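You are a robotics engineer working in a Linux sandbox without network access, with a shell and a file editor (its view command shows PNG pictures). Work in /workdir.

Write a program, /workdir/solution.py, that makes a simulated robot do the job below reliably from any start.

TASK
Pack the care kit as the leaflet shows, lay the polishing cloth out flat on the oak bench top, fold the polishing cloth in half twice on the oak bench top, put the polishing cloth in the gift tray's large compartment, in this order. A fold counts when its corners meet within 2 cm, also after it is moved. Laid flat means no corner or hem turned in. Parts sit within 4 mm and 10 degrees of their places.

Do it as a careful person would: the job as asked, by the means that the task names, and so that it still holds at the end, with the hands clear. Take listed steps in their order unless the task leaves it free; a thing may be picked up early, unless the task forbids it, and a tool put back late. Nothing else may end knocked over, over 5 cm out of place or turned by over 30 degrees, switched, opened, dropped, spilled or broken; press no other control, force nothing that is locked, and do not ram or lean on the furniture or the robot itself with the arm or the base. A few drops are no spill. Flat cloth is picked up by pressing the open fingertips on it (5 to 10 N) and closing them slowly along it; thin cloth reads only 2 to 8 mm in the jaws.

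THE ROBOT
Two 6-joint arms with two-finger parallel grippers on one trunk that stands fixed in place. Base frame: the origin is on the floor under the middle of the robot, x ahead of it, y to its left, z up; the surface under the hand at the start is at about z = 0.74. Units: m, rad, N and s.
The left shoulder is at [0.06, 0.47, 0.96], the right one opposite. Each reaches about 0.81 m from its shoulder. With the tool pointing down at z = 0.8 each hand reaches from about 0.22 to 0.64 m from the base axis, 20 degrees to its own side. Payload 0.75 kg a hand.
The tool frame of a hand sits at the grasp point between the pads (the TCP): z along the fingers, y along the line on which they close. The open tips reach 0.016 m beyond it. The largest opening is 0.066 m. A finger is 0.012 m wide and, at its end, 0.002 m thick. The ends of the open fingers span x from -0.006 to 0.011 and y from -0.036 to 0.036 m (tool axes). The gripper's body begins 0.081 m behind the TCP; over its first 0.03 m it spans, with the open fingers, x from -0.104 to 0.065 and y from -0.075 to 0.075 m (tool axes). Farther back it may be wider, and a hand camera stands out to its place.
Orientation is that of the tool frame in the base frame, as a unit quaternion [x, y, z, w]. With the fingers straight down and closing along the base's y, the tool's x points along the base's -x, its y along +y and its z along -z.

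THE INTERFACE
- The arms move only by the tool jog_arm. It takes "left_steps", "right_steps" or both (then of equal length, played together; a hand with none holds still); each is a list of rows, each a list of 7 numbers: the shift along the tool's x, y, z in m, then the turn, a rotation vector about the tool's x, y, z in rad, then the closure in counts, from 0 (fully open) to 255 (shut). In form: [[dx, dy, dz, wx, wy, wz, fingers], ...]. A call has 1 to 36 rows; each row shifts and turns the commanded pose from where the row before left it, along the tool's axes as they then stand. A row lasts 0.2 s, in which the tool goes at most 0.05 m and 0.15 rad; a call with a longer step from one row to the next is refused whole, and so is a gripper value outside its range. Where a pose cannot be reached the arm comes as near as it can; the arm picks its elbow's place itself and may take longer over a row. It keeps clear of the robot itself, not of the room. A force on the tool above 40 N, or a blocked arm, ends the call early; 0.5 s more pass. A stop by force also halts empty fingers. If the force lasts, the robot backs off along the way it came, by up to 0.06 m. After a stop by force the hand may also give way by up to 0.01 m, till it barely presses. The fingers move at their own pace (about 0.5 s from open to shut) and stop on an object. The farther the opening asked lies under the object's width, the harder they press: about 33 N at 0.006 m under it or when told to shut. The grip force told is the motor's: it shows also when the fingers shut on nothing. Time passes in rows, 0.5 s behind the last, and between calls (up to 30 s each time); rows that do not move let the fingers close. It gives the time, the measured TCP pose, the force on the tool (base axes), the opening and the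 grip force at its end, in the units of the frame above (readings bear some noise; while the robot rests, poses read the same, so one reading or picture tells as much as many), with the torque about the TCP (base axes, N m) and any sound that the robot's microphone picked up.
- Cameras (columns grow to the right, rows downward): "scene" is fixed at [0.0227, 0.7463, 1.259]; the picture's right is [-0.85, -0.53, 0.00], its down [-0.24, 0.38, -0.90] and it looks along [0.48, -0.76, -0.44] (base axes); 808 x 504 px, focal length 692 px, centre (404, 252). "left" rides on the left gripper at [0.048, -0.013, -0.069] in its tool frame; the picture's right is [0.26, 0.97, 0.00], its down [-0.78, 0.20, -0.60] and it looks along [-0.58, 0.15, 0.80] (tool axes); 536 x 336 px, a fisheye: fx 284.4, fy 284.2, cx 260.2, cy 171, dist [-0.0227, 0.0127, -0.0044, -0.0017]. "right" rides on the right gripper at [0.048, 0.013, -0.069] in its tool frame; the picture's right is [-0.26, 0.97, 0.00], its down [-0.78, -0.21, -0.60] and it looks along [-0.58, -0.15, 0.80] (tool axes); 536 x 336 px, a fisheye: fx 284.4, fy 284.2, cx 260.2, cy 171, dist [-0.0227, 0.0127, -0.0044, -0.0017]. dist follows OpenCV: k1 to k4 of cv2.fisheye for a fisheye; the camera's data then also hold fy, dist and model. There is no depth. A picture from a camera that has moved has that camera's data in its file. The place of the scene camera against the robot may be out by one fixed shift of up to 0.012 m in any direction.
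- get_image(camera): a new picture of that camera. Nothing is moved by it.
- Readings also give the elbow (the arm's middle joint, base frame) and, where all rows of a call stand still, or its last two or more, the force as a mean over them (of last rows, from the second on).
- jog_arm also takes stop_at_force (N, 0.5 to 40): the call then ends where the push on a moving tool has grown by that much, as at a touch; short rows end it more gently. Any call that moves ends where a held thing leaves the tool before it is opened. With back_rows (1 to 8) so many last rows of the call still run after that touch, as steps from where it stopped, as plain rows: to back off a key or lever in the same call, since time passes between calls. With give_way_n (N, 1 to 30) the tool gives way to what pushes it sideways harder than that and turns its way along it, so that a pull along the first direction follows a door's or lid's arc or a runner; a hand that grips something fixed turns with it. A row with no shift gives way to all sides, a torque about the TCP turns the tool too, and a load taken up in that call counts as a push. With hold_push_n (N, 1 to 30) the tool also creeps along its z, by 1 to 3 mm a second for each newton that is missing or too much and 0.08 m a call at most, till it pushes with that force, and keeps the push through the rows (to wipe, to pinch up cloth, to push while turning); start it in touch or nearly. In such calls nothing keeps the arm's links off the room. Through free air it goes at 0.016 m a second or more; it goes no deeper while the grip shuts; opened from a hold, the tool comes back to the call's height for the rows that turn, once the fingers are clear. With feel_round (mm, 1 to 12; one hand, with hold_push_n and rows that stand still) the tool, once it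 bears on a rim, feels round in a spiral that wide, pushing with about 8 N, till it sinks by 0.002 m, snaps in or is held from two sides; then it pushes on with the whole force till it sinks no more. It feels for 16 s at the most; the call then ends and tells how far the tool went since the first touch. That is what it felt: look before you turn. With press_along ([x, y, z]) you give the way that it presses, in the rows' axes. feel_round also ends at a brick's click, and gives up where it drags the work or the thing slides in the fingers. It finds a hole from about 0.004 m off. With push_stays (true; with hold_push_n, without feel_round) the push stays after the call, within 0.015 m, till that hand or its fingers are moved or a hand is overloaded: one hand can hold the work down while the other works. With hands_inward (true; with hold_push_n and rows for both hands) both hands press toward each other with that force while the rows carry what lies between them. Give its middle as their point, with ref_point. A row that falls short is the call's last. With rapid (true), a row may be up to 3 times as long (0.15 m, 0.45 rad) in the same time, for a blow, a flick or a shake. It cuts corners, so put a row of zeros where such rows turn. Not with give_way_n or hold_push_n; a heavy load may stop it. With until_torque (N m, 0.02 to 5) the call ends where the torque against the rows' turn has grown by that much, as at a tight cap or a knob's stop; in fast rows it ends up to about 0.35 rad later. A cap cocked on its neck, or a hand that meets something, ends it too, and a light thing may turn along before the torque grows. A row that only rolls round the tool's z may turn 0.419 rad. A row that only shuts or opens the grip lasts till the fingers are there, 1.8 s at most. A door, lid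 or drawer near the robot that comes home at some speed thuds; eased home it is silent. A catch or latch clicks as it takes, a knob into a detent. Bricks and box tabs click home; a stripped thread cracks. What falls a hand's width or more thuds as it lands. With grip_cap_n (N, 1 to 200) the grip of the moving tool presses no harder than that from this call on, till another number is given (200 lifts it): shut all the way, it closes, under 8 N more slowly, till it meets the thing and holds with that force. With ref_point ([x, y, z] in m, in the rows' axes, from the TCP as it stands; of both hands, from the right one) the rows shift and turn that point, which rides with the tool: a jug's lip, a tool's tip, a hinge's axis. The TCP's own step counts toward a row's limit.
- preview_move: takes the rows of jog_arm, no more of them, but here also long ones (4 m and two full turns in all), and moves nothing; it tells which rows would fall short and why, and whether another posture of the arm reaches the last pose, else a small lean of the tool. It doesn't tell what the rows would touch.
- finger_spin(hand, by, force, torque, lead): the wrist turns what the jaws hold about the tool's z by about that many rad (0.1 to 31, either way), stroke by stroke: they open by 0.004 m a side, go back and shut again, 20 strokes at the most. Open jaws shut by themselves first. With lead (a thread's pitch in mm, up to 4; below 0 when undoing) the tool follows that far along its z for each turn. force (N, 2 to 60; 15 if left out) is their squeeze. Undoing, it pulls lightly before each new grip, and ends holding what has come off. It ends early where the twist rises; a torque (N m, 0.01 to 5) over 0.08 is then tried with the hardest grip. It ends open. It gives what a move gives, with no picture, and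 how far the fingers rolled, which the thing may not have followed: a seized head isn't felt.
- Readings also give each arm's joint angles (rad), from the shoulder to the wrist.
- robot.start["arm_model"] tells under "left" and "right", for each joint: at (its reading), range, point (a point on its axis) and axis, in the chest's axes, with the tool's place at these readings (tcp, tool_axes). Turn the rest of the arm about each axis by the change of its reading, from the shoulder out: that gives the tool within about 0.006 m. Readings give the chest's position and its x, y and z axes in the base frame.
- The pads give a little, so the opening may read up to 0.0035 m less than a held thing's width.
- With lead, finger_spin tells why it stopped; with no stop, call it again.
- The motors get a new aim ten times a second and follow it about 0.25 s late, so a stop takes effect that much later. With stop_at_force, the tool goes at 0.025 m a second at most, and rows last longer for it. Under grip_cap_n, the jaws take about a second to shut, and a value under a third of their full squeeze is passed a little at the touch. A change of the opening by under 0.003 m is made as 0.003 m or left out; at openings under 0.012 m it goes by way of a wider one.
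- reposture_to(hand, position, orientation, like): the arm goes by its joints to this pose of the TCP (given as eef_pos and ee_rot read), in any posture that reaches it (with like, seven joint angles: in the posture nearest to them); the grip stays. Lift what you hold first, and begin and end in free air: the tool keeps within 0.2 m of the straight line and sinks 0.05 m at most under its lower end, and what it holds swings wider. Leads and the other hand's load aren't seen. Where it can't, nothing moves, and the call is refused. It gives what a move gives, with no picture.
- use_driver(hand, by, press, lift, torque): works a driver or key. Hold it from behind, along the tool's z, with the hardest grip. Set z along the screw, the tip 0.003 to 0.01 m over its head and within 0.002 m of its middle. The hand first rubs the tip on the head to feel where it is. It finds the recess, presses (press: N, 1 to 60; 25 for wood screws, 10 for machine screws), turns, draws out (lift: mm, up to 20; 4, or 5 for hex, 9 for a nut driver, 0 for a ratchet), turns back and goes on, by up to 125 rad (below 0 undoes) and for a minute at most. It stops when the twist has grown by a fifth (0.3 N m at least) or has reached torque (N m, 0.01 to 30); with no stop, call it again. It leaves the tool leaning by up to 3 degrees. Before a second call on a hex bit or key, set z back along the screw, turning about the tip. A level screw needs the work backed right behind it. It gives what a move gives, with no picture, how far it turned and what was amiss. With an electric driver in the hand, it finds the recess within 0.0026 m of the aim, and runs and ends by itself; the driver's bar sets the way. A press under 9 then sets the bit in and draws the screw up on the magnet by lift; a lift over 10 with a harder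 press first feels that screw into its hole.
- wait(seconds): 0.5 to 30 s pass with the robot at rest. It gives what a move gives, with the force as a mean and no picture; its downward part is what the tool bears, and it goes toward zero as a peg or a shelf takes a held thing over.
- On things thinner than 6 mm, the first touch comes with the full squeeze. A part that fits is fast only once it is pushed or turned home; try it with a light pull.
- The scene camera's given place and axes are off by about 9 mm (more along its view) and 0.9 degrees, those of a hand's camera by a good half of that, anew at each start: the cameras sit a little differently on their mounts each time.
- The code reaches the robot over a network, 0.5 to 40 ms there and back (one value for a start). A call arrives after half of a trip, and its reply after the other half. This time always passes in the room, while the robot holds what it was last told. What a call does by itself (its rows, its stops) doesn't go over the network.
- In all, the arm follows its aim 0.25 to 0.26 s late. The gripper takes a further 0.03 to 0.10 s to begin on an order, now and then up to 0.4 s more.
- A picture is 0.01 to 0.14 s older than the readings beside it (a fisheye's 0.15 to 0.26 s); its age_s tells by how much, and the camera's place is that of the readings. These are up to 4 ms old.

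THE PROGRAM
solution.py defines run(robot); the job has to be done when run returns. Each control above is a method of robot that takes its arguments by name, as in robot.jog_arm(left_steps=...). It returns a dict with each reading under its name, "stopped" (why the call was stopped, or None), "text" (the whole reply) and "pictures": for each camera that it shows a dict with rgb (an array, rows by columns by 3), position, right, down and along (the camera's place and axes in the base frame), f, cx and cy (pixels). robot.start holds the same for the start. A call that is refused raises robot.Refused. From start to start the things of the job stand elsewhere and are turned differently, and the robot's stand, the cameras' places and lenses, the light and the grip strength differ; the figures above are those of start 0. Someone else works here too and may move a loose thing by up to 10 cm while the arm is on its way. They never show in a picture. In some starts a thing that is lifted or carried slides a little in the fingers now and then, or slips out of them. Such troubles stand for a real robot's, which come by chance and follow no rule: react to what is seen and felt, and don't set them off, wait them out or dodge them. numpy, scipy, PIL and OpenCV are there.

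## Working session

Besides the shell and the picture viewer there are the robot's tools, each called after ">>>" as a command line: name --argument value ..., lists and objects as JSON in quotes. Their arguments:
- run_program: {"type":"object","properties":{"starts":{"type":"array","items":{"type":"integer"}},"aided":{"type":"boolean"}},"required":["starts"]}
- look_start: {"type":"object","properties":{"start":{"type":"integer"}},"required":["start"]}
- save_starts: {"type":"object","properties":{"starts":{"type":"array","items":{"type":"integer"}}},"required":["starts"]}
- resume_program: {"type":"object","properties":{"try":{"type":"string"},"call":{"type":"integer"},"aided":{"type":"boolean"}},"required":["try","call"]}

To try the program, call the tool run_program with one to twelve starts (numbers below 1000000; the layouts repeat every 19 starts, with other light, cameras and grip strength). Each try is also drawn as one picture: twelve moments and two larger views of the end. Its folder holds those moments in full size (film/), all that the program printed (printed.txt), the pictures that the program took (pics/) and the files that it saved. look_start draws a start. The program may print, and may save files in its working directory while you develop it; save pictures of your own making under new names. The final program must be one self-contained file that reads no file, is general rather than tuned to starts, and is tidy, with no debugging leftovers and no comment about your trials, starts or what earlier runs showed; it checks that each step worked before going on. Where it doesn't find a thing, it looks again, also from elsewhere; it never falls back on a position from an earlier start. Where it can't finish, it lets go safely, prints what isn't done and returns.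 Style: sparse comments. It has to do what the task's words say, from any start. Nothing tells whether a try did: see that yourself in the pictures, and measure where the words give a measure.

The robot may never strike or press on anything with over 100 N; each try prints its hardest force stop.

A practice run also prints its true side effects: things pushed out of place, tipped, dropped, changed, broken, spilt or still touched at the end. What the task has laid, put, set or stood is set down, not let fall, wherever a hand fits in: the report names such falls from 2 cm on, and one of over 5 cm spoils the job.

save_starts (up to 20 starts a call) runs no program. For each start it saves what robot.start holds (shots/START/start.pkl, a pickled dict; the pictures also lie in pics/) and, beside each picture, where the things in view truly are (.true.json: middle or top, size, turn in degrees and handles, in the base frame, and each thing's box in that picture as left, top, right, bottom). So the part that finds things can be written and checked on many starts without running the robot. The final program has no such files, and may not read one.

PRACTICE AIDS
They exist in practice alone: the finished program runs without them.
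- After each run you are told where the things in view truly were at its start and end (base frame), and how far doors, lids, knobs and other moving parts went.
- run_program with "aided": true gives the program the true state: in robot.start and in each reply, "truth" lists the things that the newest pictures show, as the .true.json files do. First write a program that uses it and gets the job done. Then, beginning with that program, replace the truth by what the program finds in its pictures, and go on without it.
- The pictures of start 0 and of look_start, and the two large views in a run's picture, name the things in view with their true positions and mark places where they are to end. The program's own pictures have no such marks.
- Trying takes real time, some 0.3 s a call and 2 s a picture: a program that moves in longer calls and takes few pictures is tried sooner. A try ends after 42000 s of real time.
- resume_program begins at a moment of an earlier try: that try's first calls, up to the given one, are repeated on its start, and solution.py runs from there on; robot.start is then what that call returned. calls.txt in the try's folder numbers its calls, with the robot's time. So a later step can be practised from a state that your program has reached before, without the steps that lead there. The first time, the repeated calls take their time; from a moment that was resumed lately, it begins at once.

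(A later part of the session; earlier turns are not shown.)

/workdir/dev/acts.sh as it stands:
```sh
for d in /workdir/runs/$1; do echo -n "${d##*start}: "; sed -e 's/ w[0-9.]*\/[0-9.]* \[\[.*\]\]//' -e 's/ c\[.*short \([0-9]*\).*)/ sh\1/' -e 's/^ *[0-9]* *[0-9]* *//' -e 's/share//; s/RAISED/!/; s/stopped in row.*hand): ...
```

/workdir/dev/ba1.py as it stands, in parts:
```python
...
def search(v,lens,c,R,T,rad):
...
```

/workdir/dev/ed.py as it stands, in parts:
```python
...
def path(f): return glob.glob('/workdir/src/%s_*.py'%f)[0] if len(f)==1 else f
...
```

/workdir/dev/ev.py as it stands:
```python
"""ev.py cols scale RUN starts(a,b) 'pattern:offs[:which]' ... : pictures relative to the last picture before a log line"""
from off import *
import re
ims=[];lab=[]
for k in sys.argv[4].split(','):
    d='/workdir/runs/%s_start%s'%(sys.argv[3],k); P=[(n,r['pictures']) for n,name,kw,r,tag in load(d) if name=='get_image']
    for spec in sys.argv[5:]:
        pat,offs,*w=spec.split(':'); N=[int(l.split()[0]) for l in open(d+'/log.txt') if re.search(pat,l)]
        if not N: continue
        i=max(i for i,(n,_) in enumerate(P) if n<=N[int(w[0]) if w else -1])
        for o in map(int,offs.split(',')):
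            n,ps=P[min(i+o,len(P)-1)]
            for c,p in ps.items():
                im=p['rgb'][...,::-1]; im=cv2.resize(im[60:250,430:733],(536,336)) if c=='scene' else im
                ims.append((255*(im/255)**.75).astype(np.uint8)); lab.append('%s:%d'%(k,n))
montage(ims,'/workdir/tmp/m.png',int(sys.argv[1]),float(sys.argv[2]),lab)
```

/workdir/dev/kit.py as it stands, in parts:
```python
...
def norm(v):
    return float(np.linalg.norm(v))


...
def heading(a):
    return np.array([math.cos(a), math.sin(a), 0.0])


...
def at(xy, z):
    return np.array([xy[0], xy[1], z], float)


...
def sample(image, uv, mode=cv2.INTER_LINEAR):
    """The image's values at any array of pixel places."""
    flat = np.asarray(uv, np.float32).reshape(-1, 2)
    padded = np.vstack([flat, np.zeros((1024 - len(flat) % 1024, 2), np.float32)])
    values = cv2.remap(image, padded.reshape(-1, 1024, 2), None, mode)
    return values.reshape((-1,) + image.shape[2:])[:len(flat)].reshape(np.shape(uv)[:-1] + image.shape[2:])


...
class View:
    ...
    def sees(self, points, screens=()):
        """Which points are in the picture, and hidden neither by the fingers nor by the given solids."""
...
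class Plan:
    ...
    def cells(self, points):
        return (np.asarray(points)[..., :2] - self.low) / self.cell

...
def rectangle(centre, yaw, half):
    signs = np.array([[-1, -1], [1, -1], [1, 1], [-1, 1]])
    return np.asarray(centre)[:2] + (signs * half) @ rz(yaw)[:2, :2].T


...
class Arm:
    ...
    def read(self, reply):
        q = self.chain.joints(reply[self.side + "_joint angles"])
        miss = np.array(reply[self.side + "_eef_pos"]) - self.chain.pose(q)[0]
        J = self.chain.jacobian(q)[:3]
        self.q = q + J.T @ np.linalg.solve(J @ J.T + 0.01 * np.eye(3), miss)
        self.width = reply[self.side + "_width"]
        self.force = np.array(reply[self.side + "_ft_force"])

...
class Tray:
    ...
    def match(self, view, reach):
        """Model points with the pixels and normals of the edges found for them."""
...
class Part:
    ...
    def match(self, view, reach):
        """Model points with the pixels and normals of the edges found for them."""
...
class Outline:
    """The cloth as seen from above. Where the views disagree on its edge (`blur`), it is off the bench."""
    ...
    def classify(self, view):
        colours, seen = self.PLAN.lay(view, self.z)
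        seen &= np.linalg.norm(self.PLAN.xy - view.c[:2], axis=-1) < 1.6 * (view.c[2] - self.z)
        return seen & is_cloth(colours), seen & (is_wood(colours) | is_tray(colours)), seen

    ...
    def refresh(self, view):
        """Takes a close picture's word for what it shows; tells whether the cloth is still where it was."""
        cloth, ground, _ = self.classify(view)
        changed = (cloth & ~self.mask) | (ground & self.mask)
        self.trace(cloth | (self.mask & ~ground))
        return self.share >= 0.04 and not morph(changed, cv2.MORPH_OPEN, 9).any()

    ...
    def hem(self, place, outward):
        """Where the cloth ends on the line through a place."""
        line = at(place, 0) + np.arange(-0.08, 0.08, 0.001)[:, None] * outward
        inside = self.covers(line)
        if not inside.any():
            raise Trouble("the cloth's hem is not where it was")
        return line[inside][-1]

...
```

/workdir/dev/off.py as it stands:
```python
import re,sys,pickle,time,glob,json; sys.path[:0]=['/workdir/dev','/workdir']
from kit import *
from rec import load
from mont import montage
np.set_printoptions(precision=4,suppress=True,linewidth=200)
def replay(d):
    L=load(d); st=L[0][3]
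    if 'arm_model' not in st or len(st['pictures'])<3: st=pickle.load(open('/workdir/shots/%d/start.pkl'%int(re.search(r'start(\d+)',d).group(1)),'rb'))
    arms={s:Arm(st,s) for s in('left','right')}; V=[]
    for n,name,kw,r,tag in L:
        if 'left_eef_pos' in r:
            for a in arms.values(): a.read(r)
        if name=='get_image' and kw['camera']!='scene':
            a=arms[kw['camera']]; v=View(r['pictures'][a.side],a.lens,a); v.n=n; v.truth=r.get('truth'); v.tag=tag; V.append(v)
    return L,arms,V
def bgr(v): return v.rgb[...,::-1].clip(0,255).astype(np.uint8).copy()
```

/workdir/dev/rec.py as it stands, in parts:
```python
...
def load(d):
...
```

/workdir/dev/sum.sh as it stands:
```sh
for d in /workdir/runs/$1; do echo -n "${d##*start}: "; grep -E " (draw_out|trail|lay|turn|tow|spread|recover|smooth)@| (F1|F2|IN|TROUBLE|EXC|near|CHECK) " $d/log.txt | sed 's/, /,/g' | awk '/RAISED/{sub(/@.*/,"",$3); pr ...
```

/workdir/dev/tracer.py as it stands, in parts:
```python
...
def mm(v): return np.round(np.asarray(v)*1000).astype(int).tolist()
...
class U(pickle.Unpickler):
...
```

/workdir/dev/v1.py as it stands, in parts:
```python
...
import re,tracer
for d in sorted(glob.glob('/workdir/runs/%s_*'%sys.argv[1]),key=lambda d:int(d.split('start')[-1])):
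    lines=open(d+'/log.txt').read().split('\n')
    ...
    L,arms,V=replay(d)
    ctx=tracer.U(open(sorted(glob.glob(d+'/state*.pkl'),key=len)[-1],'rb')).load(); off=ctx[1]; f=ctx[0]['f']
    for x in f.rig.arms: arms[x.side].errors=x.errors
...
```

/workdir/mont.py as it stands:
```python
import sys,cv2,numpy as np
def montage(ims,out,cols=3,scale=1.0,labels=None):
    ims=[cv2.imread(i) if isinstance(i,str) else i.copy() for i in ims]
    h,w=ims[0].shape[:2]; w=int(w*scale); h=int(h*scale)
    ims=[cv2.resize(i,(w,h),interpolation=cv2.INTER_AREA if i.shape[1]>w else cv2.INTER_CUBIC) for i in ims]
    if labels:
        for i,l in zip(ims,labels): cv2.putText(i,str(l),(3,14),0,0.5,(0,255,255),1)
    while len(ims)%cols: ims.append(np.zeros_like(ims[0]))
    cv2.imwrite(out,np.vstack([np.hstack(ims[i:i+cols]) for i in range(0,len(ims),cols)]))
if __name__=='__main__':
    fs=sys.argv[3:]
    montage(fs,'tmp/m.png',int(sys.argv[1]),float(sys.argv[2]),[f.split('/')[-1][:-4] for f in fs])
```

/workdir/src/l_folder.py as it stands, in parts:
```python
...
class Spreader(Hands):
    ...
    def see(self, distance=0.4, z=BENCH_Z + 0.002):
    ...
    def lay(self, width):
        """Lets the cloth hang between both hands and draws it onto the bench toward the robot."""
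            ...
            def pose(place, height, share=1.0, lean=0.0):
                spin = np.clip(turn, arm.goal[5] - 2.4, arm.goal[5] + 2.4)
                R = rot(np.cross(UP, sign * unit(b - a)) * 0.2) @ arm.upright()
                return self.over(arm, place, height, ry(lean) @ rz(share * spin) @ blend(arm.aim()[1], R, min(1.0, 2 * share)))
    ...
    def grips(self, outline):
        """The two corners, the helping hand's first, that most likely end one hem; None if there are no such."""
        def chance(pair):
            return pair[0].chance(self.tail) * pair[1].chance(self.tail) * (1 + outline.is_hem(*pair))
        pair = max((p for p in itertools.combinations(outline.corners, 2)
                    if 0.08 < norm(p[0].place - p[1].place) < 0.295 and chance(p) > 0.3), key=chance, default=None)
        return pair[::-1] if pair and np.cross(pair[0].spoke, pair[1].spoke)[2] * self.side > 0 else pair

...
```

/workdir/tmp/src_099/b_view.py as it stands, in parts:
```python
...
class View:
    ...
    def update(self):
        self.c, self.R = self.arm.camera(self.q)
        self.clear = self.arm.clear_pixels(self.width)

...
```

View /workdir/tmp/m.png

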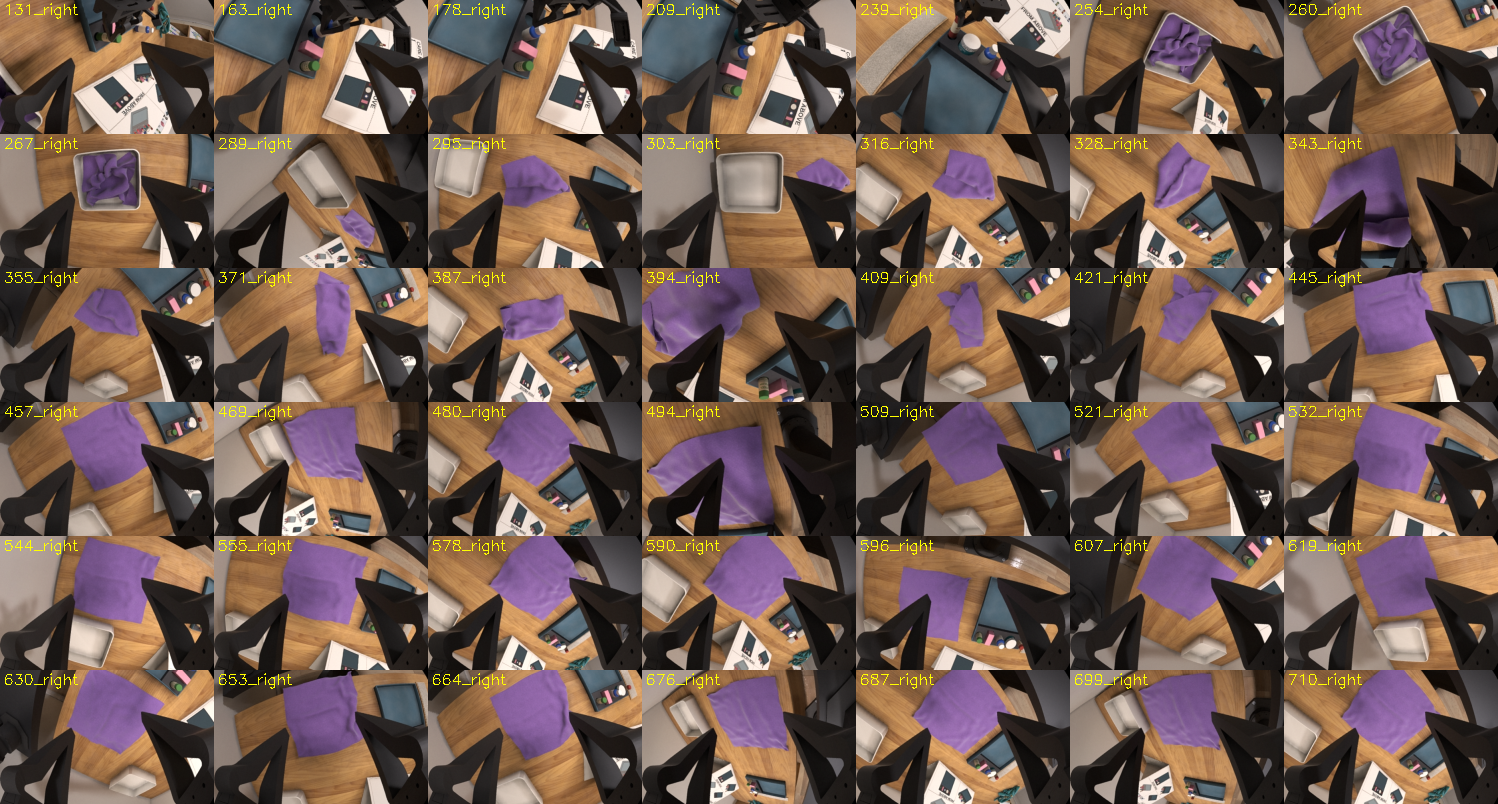

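```bash
cd /workdir; rm -rf runs/101_start9/pics/[0-9][0-9][0-9][0-9]_*; sh dev/sum.sh '100_*' | sed 's/{.*//' | cut -c1-330; grep -n -A22 "def smooth" tmp/src_099/*.py | cut -d- -f3- | head -60
```

```text
0: draw_out38 u39 u38 recover40 w98 lay98 w98 FLAT.98(167,t310) 
10: draw_out42 u43 w95 lay95 w99 w99 w98 w98 w00 lay00 w98 FLAT.98(206,t406) 
11: draw_out41 u42 w98 lay98 w00 FLAT.00(116,t231) 
13: draw_out42 u41 u41 w94 lay94 w94 w95 w95 w96 w97 lay97 w97 w98 w97 lay97 !spread 
14: draw_out42 u45 u45 w98 lay98 w98 w98 FLAT.98(140,t273) 
15: draw_out42 u41 w99 lay99 w98 FLAT.98(125,t251) 
16: draw_out44 u43 u41 w97 lay97 w98 FLAT.98(133,t269) 
2: draw_out46 u44 u43 u44 u44 u44 u45 w97 lay97 w99 FLAT.99(172,t319) 
3: draw_out47 u49 u52 w00 lay00 w99 FLAT.99(134,t257) 
4: draw_out37 u37 u37 recover43 w97 lay97 w98 FLAT.98(149,t296) 
5: draw_out41 u41 recover35 trail56 u57 recover57 u59 w78 lay78 w78 w78 w84 lay84 w84 !spread 
9: draw_out43 u43 u43 w98 lay98 w99 FLAT.99(134,t272) 
tmp/src_099/l_folder.py:415:    def smooth(self, corner, way, height):
        """Brushes out over a corner just above the layers, which tips over a flap that stands up there."""
        arm, start, end = self.main, corner - 0.095 * way, corner + 0.015 * way
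        R = downward(wrap(2 * bearing(way)) / 2)
        self.hover(arm, start, R, 0.02)
        self.rig.move({arm: [self.over(arm, place, height + rise, R) for place, rise in
                             ((start, 0.004), (start + 0.015 * way, 0), (end, 0), (end, 0.04))]}, 0.06)

    def first_fold(self, outline):
        """Carries the near corners to the far ones, a hand each; lifting them draws the far ones into reach."""
        before, (n0, n1, f0, f1) = copy.copy(outline), self.corners(outline)
        ahead = unit(f0 + f1 - n0 - n1)
        aside = np.cross(UP, ahead) * self.side
        sides = {self.helper: (n0, aside), self.main: (n1, -aside)}
        bites = {arm: self.take_hem(arm, outline, corner, ahead, along, 0.016, arm is self.helper)
                 for arm, (corner, along) in sides.items()}
        middle = (self.main.tips() + self.helper.tips()) / 2
        half = min(0.12, norm(self.main.tips() - middle))
        back = (self.front + 0.025 - middle @ self.AHEAD) * ahead
        self.rig.move({arm: [self.over(arm, middle - half * along + share * back, height, downward(bearing(along)))
                             for share, height in ((0, 0.1), (1, 0.175))]
                       for arm, (_, along) in sides.items()}, 0.12, still=2)
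        middle = (before.hem(f0 - 0.014 * ahead, -aside) + before.hem(f1 - 0.014 * ahead, aside)) / 2
```

```bash
cd /workdir/dev; python3 - <<'E'
import re,glob
sp=[]
for d in sorted(glob.glob('/workdir/runs/100_*'),key=lambda d:int(d.split('start')[-1])):
    L=open(d+'/log.txt').read().split('\n')
    i=[k for k,l in enumerate(L) if 'take_hem@' in l][0]
    s=[int(re.search(r'see@(\d+)',l).group(1)) for l in L[:i] if 'see@' in l][-1]
    sp.append('100_%s:%d:2'%(d.split('start')[-1],s))
import os; os.system('python3 sees.py 6 '+' '.join(sp))
E
```

```text
(no output)
```

View /workdir/tmp/m.png

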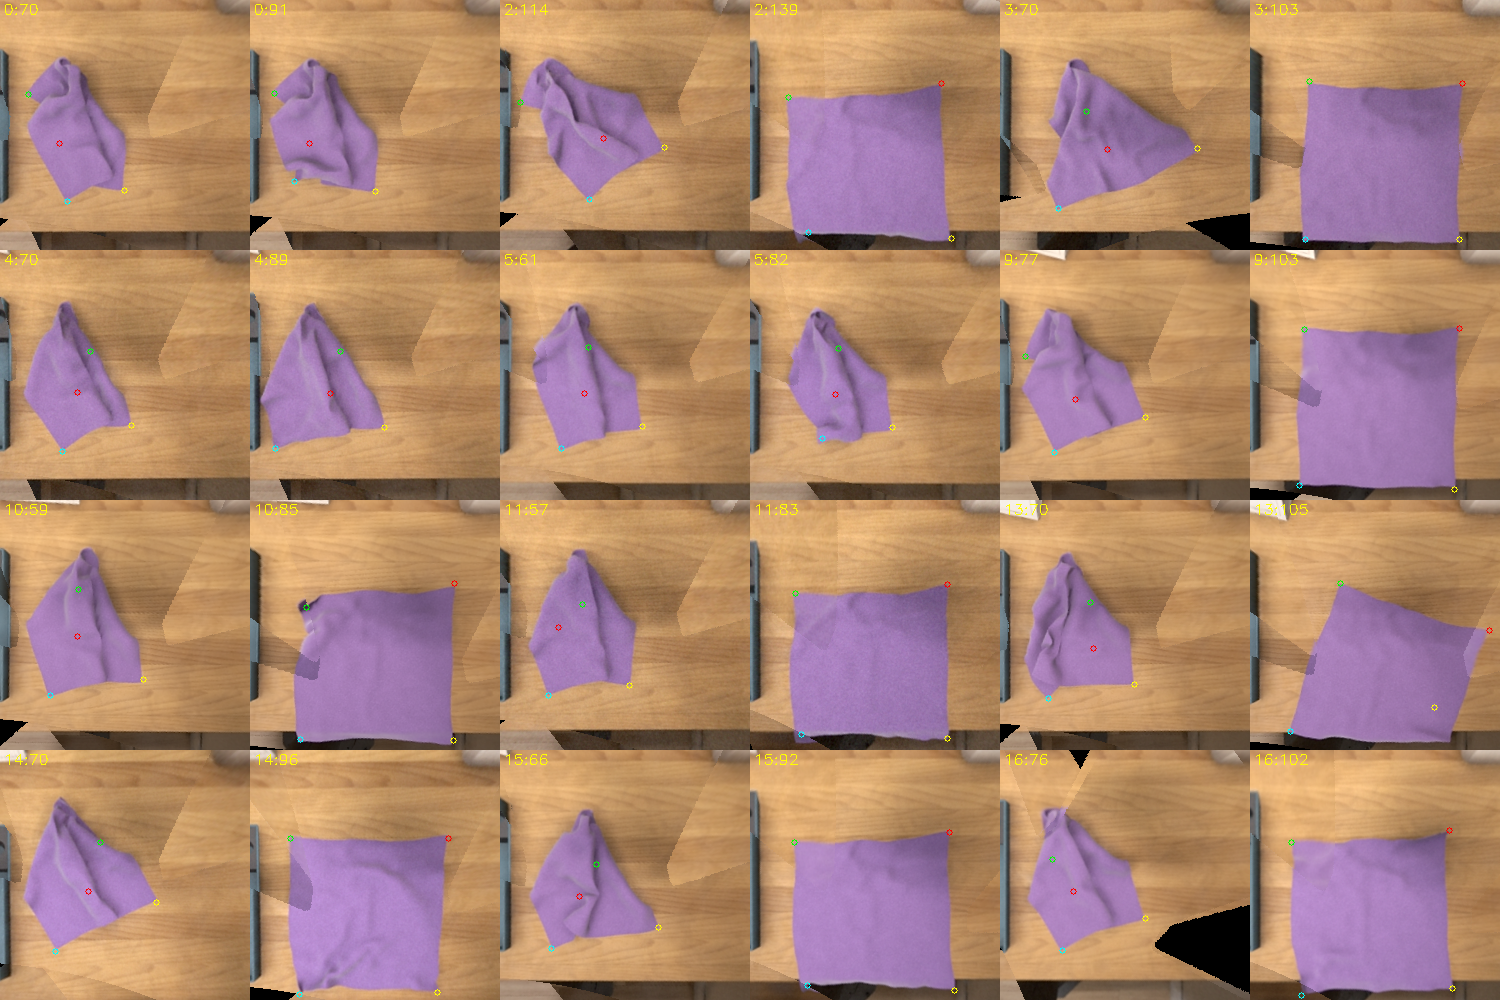

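```bash
cd /workdir; grep -h " pinch " runs/100_*/log.txt | awk '$1>50{printf "%s %s %s %s%s%s; ",substr($4,1,1),$5,$6,$7,$8,$9}'; echo; grep -E "pinch|take_hem|see@" runs/100_start13/log.txt | sed -n 6,16p | cut -c1-150; grep -E "see@" runs/100_start10/log.txt | sed -n 5,17p | cut -c1-60; cd dev; python3 ev.py 5 .56 100 13 'pinch right:-1,0:1' 'pinch right:-1,0:2' 'pinch left:0:0'; cp ../tmp/m.png ../tmp/m1.png; python3 sees.py 6 100_10:85:12;  python3 -c "
import cv2,numpy as np
a=cv2.imread('../tmp/m1.png');b=cv2.imread('../tmp/m.png');cv2.imwrite('../tmp/m.png',np.vstack([a[:,:1500],b[:,:a.shape[1]]]))"
```

```text
l True 2.5 [-8,15,6]; l False 0.0 [-7,26,0]; l True 2.0 [0,16,8]; r False 0.0 [-11,-26,-19]; r True 1.8 [0,4,14]; l True 1.9 [-7,24,-2]; r True 1.9 [4,-15,9]; l True 1.9 [0,17,5]; r True 1.7 [5,-8,12]; l True 2.2 [-12,12,-5]; r True 2.2 [-1,-11,15]; l True 2.3 [-12,15,-4]; r False 0.0 [7,41,-17]; r True 2.0 [-9,41,-17]; l True 2.3 [-1,11,4]; r True 1.6 [-13,-15,-8]; l True 2.0 [-2,12,11]; r True 2.0 [-6,-25,7]; l True 2.3 [-14,11,1]; r True 2.5 [-1,-15,10]; l True 2.1 [-13,13,-1]; r True 1.1 [3,-17,14]; l True 2.6 [-9,12,2]; r True 1.9 [4,-10,14]; l True 2.3 [-14,9,-7]; r True 1.6 [10,-20,2]; l True 7.0 [18,-8,-15]; r True 2.0 [3,-6,8]; l True 2.1 [-7,17,2]; r False 0.0 [3,-29,-19]; r True 2.0 [17,-21,14]; l True 2.3 [-12,13,2]; l True 2.5 [-5,11,3]; r True 2.5 [1,-10,15]; l True 2.4 [-2,9,-4]; r True 2.2 [-25,-56,-4]; l True 7.3 [7,21,2]; l True 1.6 [1,27,1]; r True 2.9 [0,-3,9]; l True 2.0 [0,22,1]; r True 2.2 [5,11,9]; l True 2.0 [-20,16,4]; r True 2.2 [1,-10,15]; 
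  76  149    see@70  share 0.38 c[416, -141] short 123  w65.9/65.5 [[395,-172,1],[475,-165,1],[306,-91,1],[331,-243,1]] 0.41
  84  164     pinch left True 2.3 [-12, 15, -4]
  84  164    take_hem@76 left 0.022 w2.3/65.5 [[396,-173,1],[475,-165,1],[333,-82,5],[322,-232,1]] 0.38
  92  179     pinch right False 0.0 [7, 41, -17]
 101  189     pinch right True 2.0 [-9, 41, -17]
 101  189    take_hem@84 right 0.024 w2.0/2.0 [[395,-174,1],[475,-165,1],[327,-88,15],[351,-210,1]] 0.33
 112  214     see@105  share 0.85 c[349, -245] short 69  w29.6/65.5 [[427,-428,1],[508,-167,7],[249,-77,1],[291,-332,1]] 0.90
 125  236   see@117  share 0.90 c[443, -252] short 53  w29.6/65.5 [[587,-393,1],[564,-117,7],[299,-125,1],[381,-349,1]] 0.94
 136  262   see@130  share 0.89 c[424, -425] short 66  w29.6/65.5 [[564,-570,1],[549,-295,7],[278,-297,1],[380,-499,1]] 0.94
 149  286   see@141  share 0.90 c[482, -222] short 60  w29.6/65.9 [[619,-370,1],[614,-95,7],[340,-92,1],[429,-314,1]] 0.95
 162  312    see@154  share 0.90 c[428, -399] short 63  w29.6/65.9 [[628,-394,4],[425,-216,7],[237,-415,1],[446,-489,1]] 0.95
  92  186     see@85  share 0.90 c[359, -233] short 34  w30.
 105  208   see@97  share 0.90 c[469, -228] short 39  w30.0/
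 116  233   see@110  share 0.93 c[416, -428] short 25  w30.0
 129  258   see@121  share 0.94 c[414, -206] short 22  w30.0
 140  284   see@134  share 0.93 c[404, -432] short 25  w30.0
 153  309   see@145  share 0.94 c[412, -207] short 22  w30.0
 180  361     see@173  share 0.84 c[360, -229] short 28  w30
 193  384   see@185  share 0.94 c[472, -225] short 19  w30.0
 206  406   see@198  share 0.95 c[413, -200] short 15  w30.0
 232  472  see@223  share 0.51 c[413, -134] short 73  w25.2/
 243  489   see@237  share 0.51 c[472, -170] short 74  w25.2
 272  549  see@265  share 0.27 c[369, -141] short 116  w15.8
 283  570   see@277  share 0.28 c[404, -247] short 106  w15.
```

View /workdir/tmp/m.png

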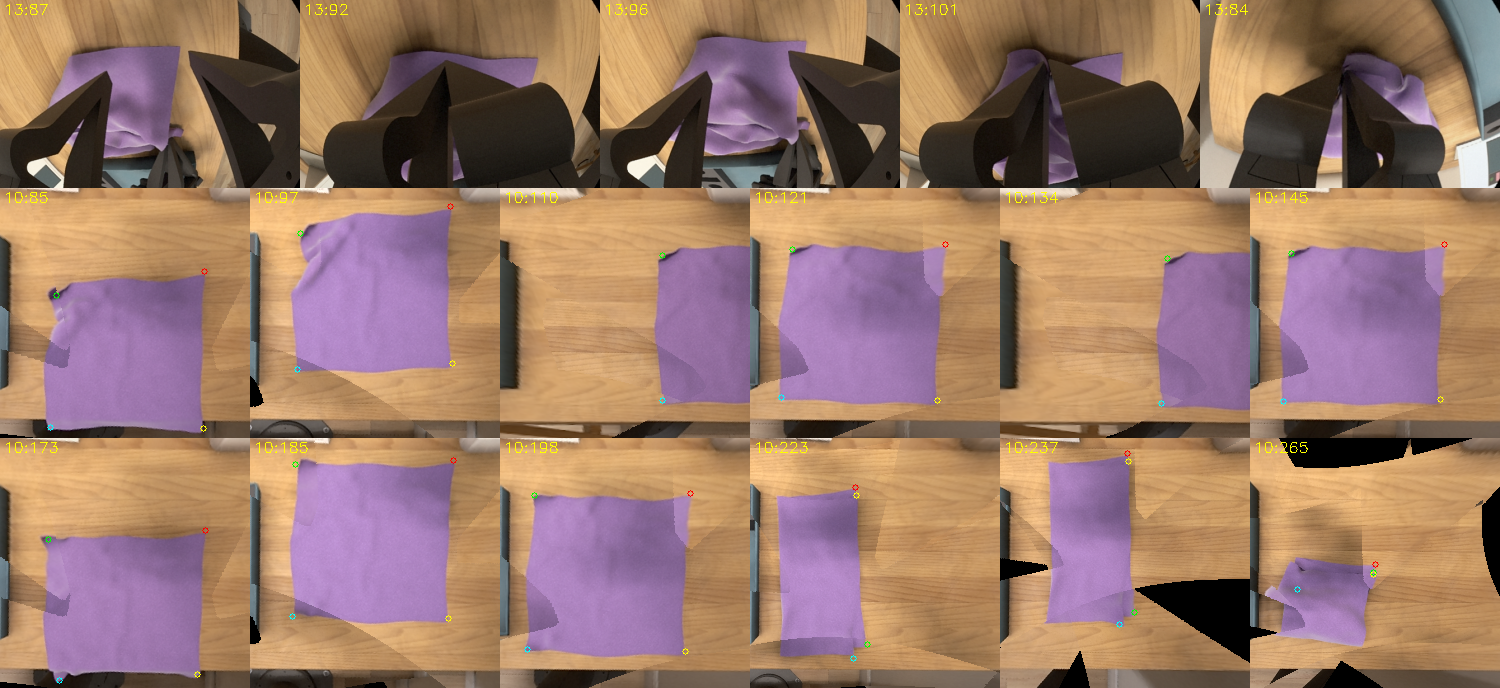

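```bash
cd /workdir/dev; grep -n -A4 "^def is_wood\|^def is_tray" ../src/b_view.py; sed -n '/^class View/,/def update/p' ../src/b_view.py; cat > /tmp/t.py <<'E'
import sys; sys.path[:0]=['/workdir/dev']
from off import *
import tracer
d='/workdir/runs/100_start13'; L,arms,V=replay(d)
ctx=tracer.U(open(d+'/state70.pkl','rb')).load(); f=ctx[0]['f']
for x in f.rig.arms: arms[x.side].errors=x.errors
for v in V: v.update()
o=Outline([v for v in V if 70<v.n<=76]); print([(tracer.mm(c.place),round(c.angle,2),round(c.chance(f.tail),2)) for c in o.corners], [tracer.mm(c.place) for c in f.grips(o)],f.tail)
for v in V:
    if 76<v.n<=96: print(v.n,v.arm.side,tracer.mm(v.arm.pose(v.q)[0]),v.arm.pose(v.q)[1][:,0].round(2))
E
python3 /tmp/t.py
```

```text
42:def is_wood(c):
43-    r, g, b = c[..., 0], c[..., 1], c[..., 2]
44-    return (r > 1.65 * b) & (g > 0.56 * r) & (g < 0.86 * r) & (g > 1.2 * b) & (r > 55)
45-
46-
47:def is_tray(c):
48-    r, g, b = c[..., 0], c[..., 1], c[..., 2]
49-    return (b > 1.15 * r + 3) & (b > 1.0 * g) & (b < 1.4 * g) & (g > 1.1 * r) & (r > 0.42 * b)
50-
51-
class View:
    """A picture with the best known pose of the camera that took it."""

    def __init__(self, picture, lens, arm=None):
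        self.lens, self.arm = lens, arm
        self.rgb = np.asarray(picture["rgb"], np.float32)
        if arm is None:
            self.c = np.array(picture["position"], float)
            self.R = np.column_stack([picture[k] for k in ("right", "down", "along")])
            self.rgb = self.rgb * self.gains(np.ones(3, np.float32))
            self.clear = np.ones(lens.shape, np.uint8)
        else:
            self.q, self.width = arm.q.copy(), arm.width
            arm.gains = self.gains(arm.gains)
            self.rgb = self.rgb * arm.gains
            self.update()

    def gains(self, before):
        """Channel gains that give the bench its usual colour."""
        coarse = self.rgb[::4, ::4]
        wood = coarse[is_wood(coarse * before) & (coarse[..., 0] > 90)]
        if len(wood) < 400:
            return before
        level = np.percentile(wood[:, 0], 70)
        return (np.array([175, 125, 76]) / np.median(wood / wood[:, :1], 0) / level).astype(np.float32)

    def update(self):
[([333, -238, 0], 1.46, 0.88), ([311, -91, 0], 1.61, 0.82), ([562, -124, 0], 1.3, 0.21), ([429, -229, 0], 2.4, 0.03)] [[311, -91, 0], [333, -238, 0]] [-0.9534 -0.3017  0.    ]
79 left [331, -100, 809] [-0.46  0.85 -0.27]
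84 left [344, -96, 765] [-0.46  0.83 -0.3 ]
87 right [339, -216, 820] [ 0.04 -1.    0.  ]
92 right [389, -211, 774] [ 0.04 -1.   -0.  ]
96 right [376, -213, 822] [ 0.04 -1.   -0.  ]
```

```bash
cd /workdir/dev; cat >> /tmp/t.py <<'E'
ims=[]
def crop(m):
    a=o.PLAN.cells(np.array([.25,-.32])).astype(int); b=o.PLAN.cells(np.array([.5,-.05])).astype(int); return np.ascontiguousarray(m[a[1]:b[1],a[0]:b[0]].transpose(1,0,2)[::-1,::-1]).astype(np.uint8)
for v in V:
    if v.n in(79,87):
        m0=o.mask.copy(); c,g,s=o.classify(v); print(o.refresh(v),o.hem(np.array([.33,-.218,0]),-heading(0))); ims+=[crop(o.PLAN.lay(v,o.z)[0][...,::-1].clip(0,255)),crop(np.dstack([c,g,m0])*200),crop(np.dstack([o.mask]*3)*200)]
montage(ims,'/workdir/tmp/m.png',6,1.7)
E
python3 /tmp/t.py | tail -2
```

```text
True [ 0.332 -0.218  0.   ]
True [ 0.378 -0.218  0.   ]
```

View /workdir/tmp/m.png

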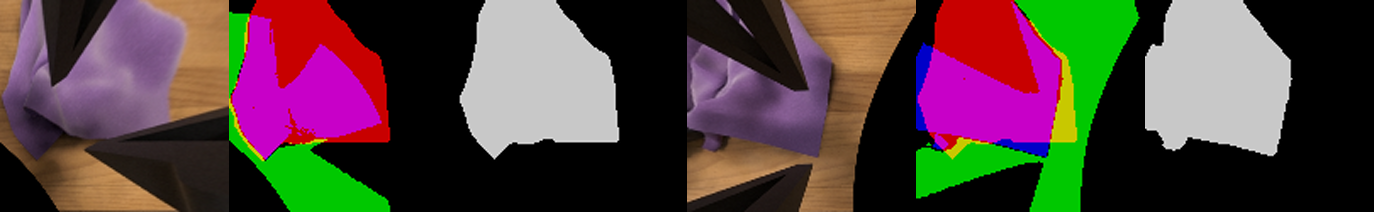

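```bash
cd /workdir/dev; cat > v2.py <<'E'
"""v2.py RUN : corner measures of nearly flat cloth against truth"""
from off import *
import re,tracer
rows=[]
for d in sorted(glob.glob('/workdir/runs/%s_*'%sys.argv[1])):
    L,arms,V=replay(d)
    ctx=tracer.U(open(sorted(glob.glob(d+'/state*.pkl'),key=len)[-1],'rb')).load(); off=ctx[1]; f=ctx[0]['f']
    for x in f.rig.arms: arms[x.side].errors=x.errors
    for l in open(d+'/log.txt'):
        m=re.match(r'\s*(\d+)\s+\d+\s+see@(\d+)\s+share (\S+)',l)
        if not m or float(m.group(3))<.9: continue
        vs=[v for v in V if int(m.group(2))<v.n<=int(m.group(1))]
        for v in vs: v.update()
        o=Outline(vs); C=np.array(eval(re.search(r'\[\[.*\]\]',l).group(0)))/1000
        if C[:,0].min()<f.front+.005: continue
        middle,_,deg=cv2.minAreaRect((o.points[:,:2]*1000).astype(np.float32)); Q=rectangle(np.array(middle)/1000,math.radians(deg),.14)
        for c in C:
            q=at(min(Q,key=lambda q:norm(q[:2]-c[:2])),0); k=np.argmin(np.linalg.norm(o.points-q,axis=1)); near=o.points[np.linalg.norm(o.points-o.points[k],axis=1)<.02]
            rows.append((round(c[2]*1000),round(1000*norm(q[:2]-c[:2])),round(1000*norm(o.points[k]-q)),round(1000*float(sample(o.blur,o.PLAN.cells(near)).max()),1),d.split('start')[1]+':'+m.group(2)))
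rows.sort(key=lambda r:-r[0]-r[1])
print('z off short blur'); print(*rows[:45]); r=np.array([x[:4] for x in rows[45:]]); print(len(r),np.percentile(r,[50,90,100],axis=0))
E
python3 v2.py 100 | tr -d " '"
```

```text
zoffshortblur
(1,106,62,2.1,13:141)(1,92,54,3.4,13:117)(1,92,51,3.3,13:217)(1,89,49,2.5,13:167)(1,89,49,3.0,13:204)(1,83,45,2.1,13:228)(28,51,40,9.0,10:97)(28,35,23,7.3,10:145)(28,33,23,7.0,10:121)(28,31,25,2.0,10:110)(28,31,26,11.6,10:134)(25,21,16,8.8,10:198)(25,16,11,7.2,10:185)(14,24,27,2.7,14:108)(19,18,20,2.1,10:185)(17,18,16,2.7,13:228)(17,17,21,2.1,13:204)(17,16,20,5.5,13:217)(14,18,22,2.2,14:121)(14,18,17,2.1,14:134)(16,15,14,5.6,10:198)(12,14,14,2.4,16:116)(11,14,13,2.1,16:127)(9,15,16,4.1,15:106)(13,10,17,3.3,0:148)(7,16,16,2.4,13:117)(7,16,18,2.7,13:167)(9,13,14,2.2,15:119)(7,14,16,2.1,2:153)(8,13,14,2.1,2:166)(14,6,2,3.0,0:148)(14,6,3,2.4,0:161)(12,8,10,2.5,0:161)(5,15,10,3.3,10:97)(3,16,15,2.1,4:143)(3,15,14,2.7,10:110)(5,13,9,2.4,10:121)(5,13,9,5.7,10:134)(5,13,9,2.1,10:145)(5,13,10,2.2,10:185)(4,14,15,2.7,9:128)(5,12,11,4.2,10:110)(5,12,8,2.1,10:198)(7,10,15,2.1,14:108)(10,7,10,2.8,4:130)
83[[2.8.11.2.5]
[6.811.15.2.86]
[13.14.18.5.6]]
```

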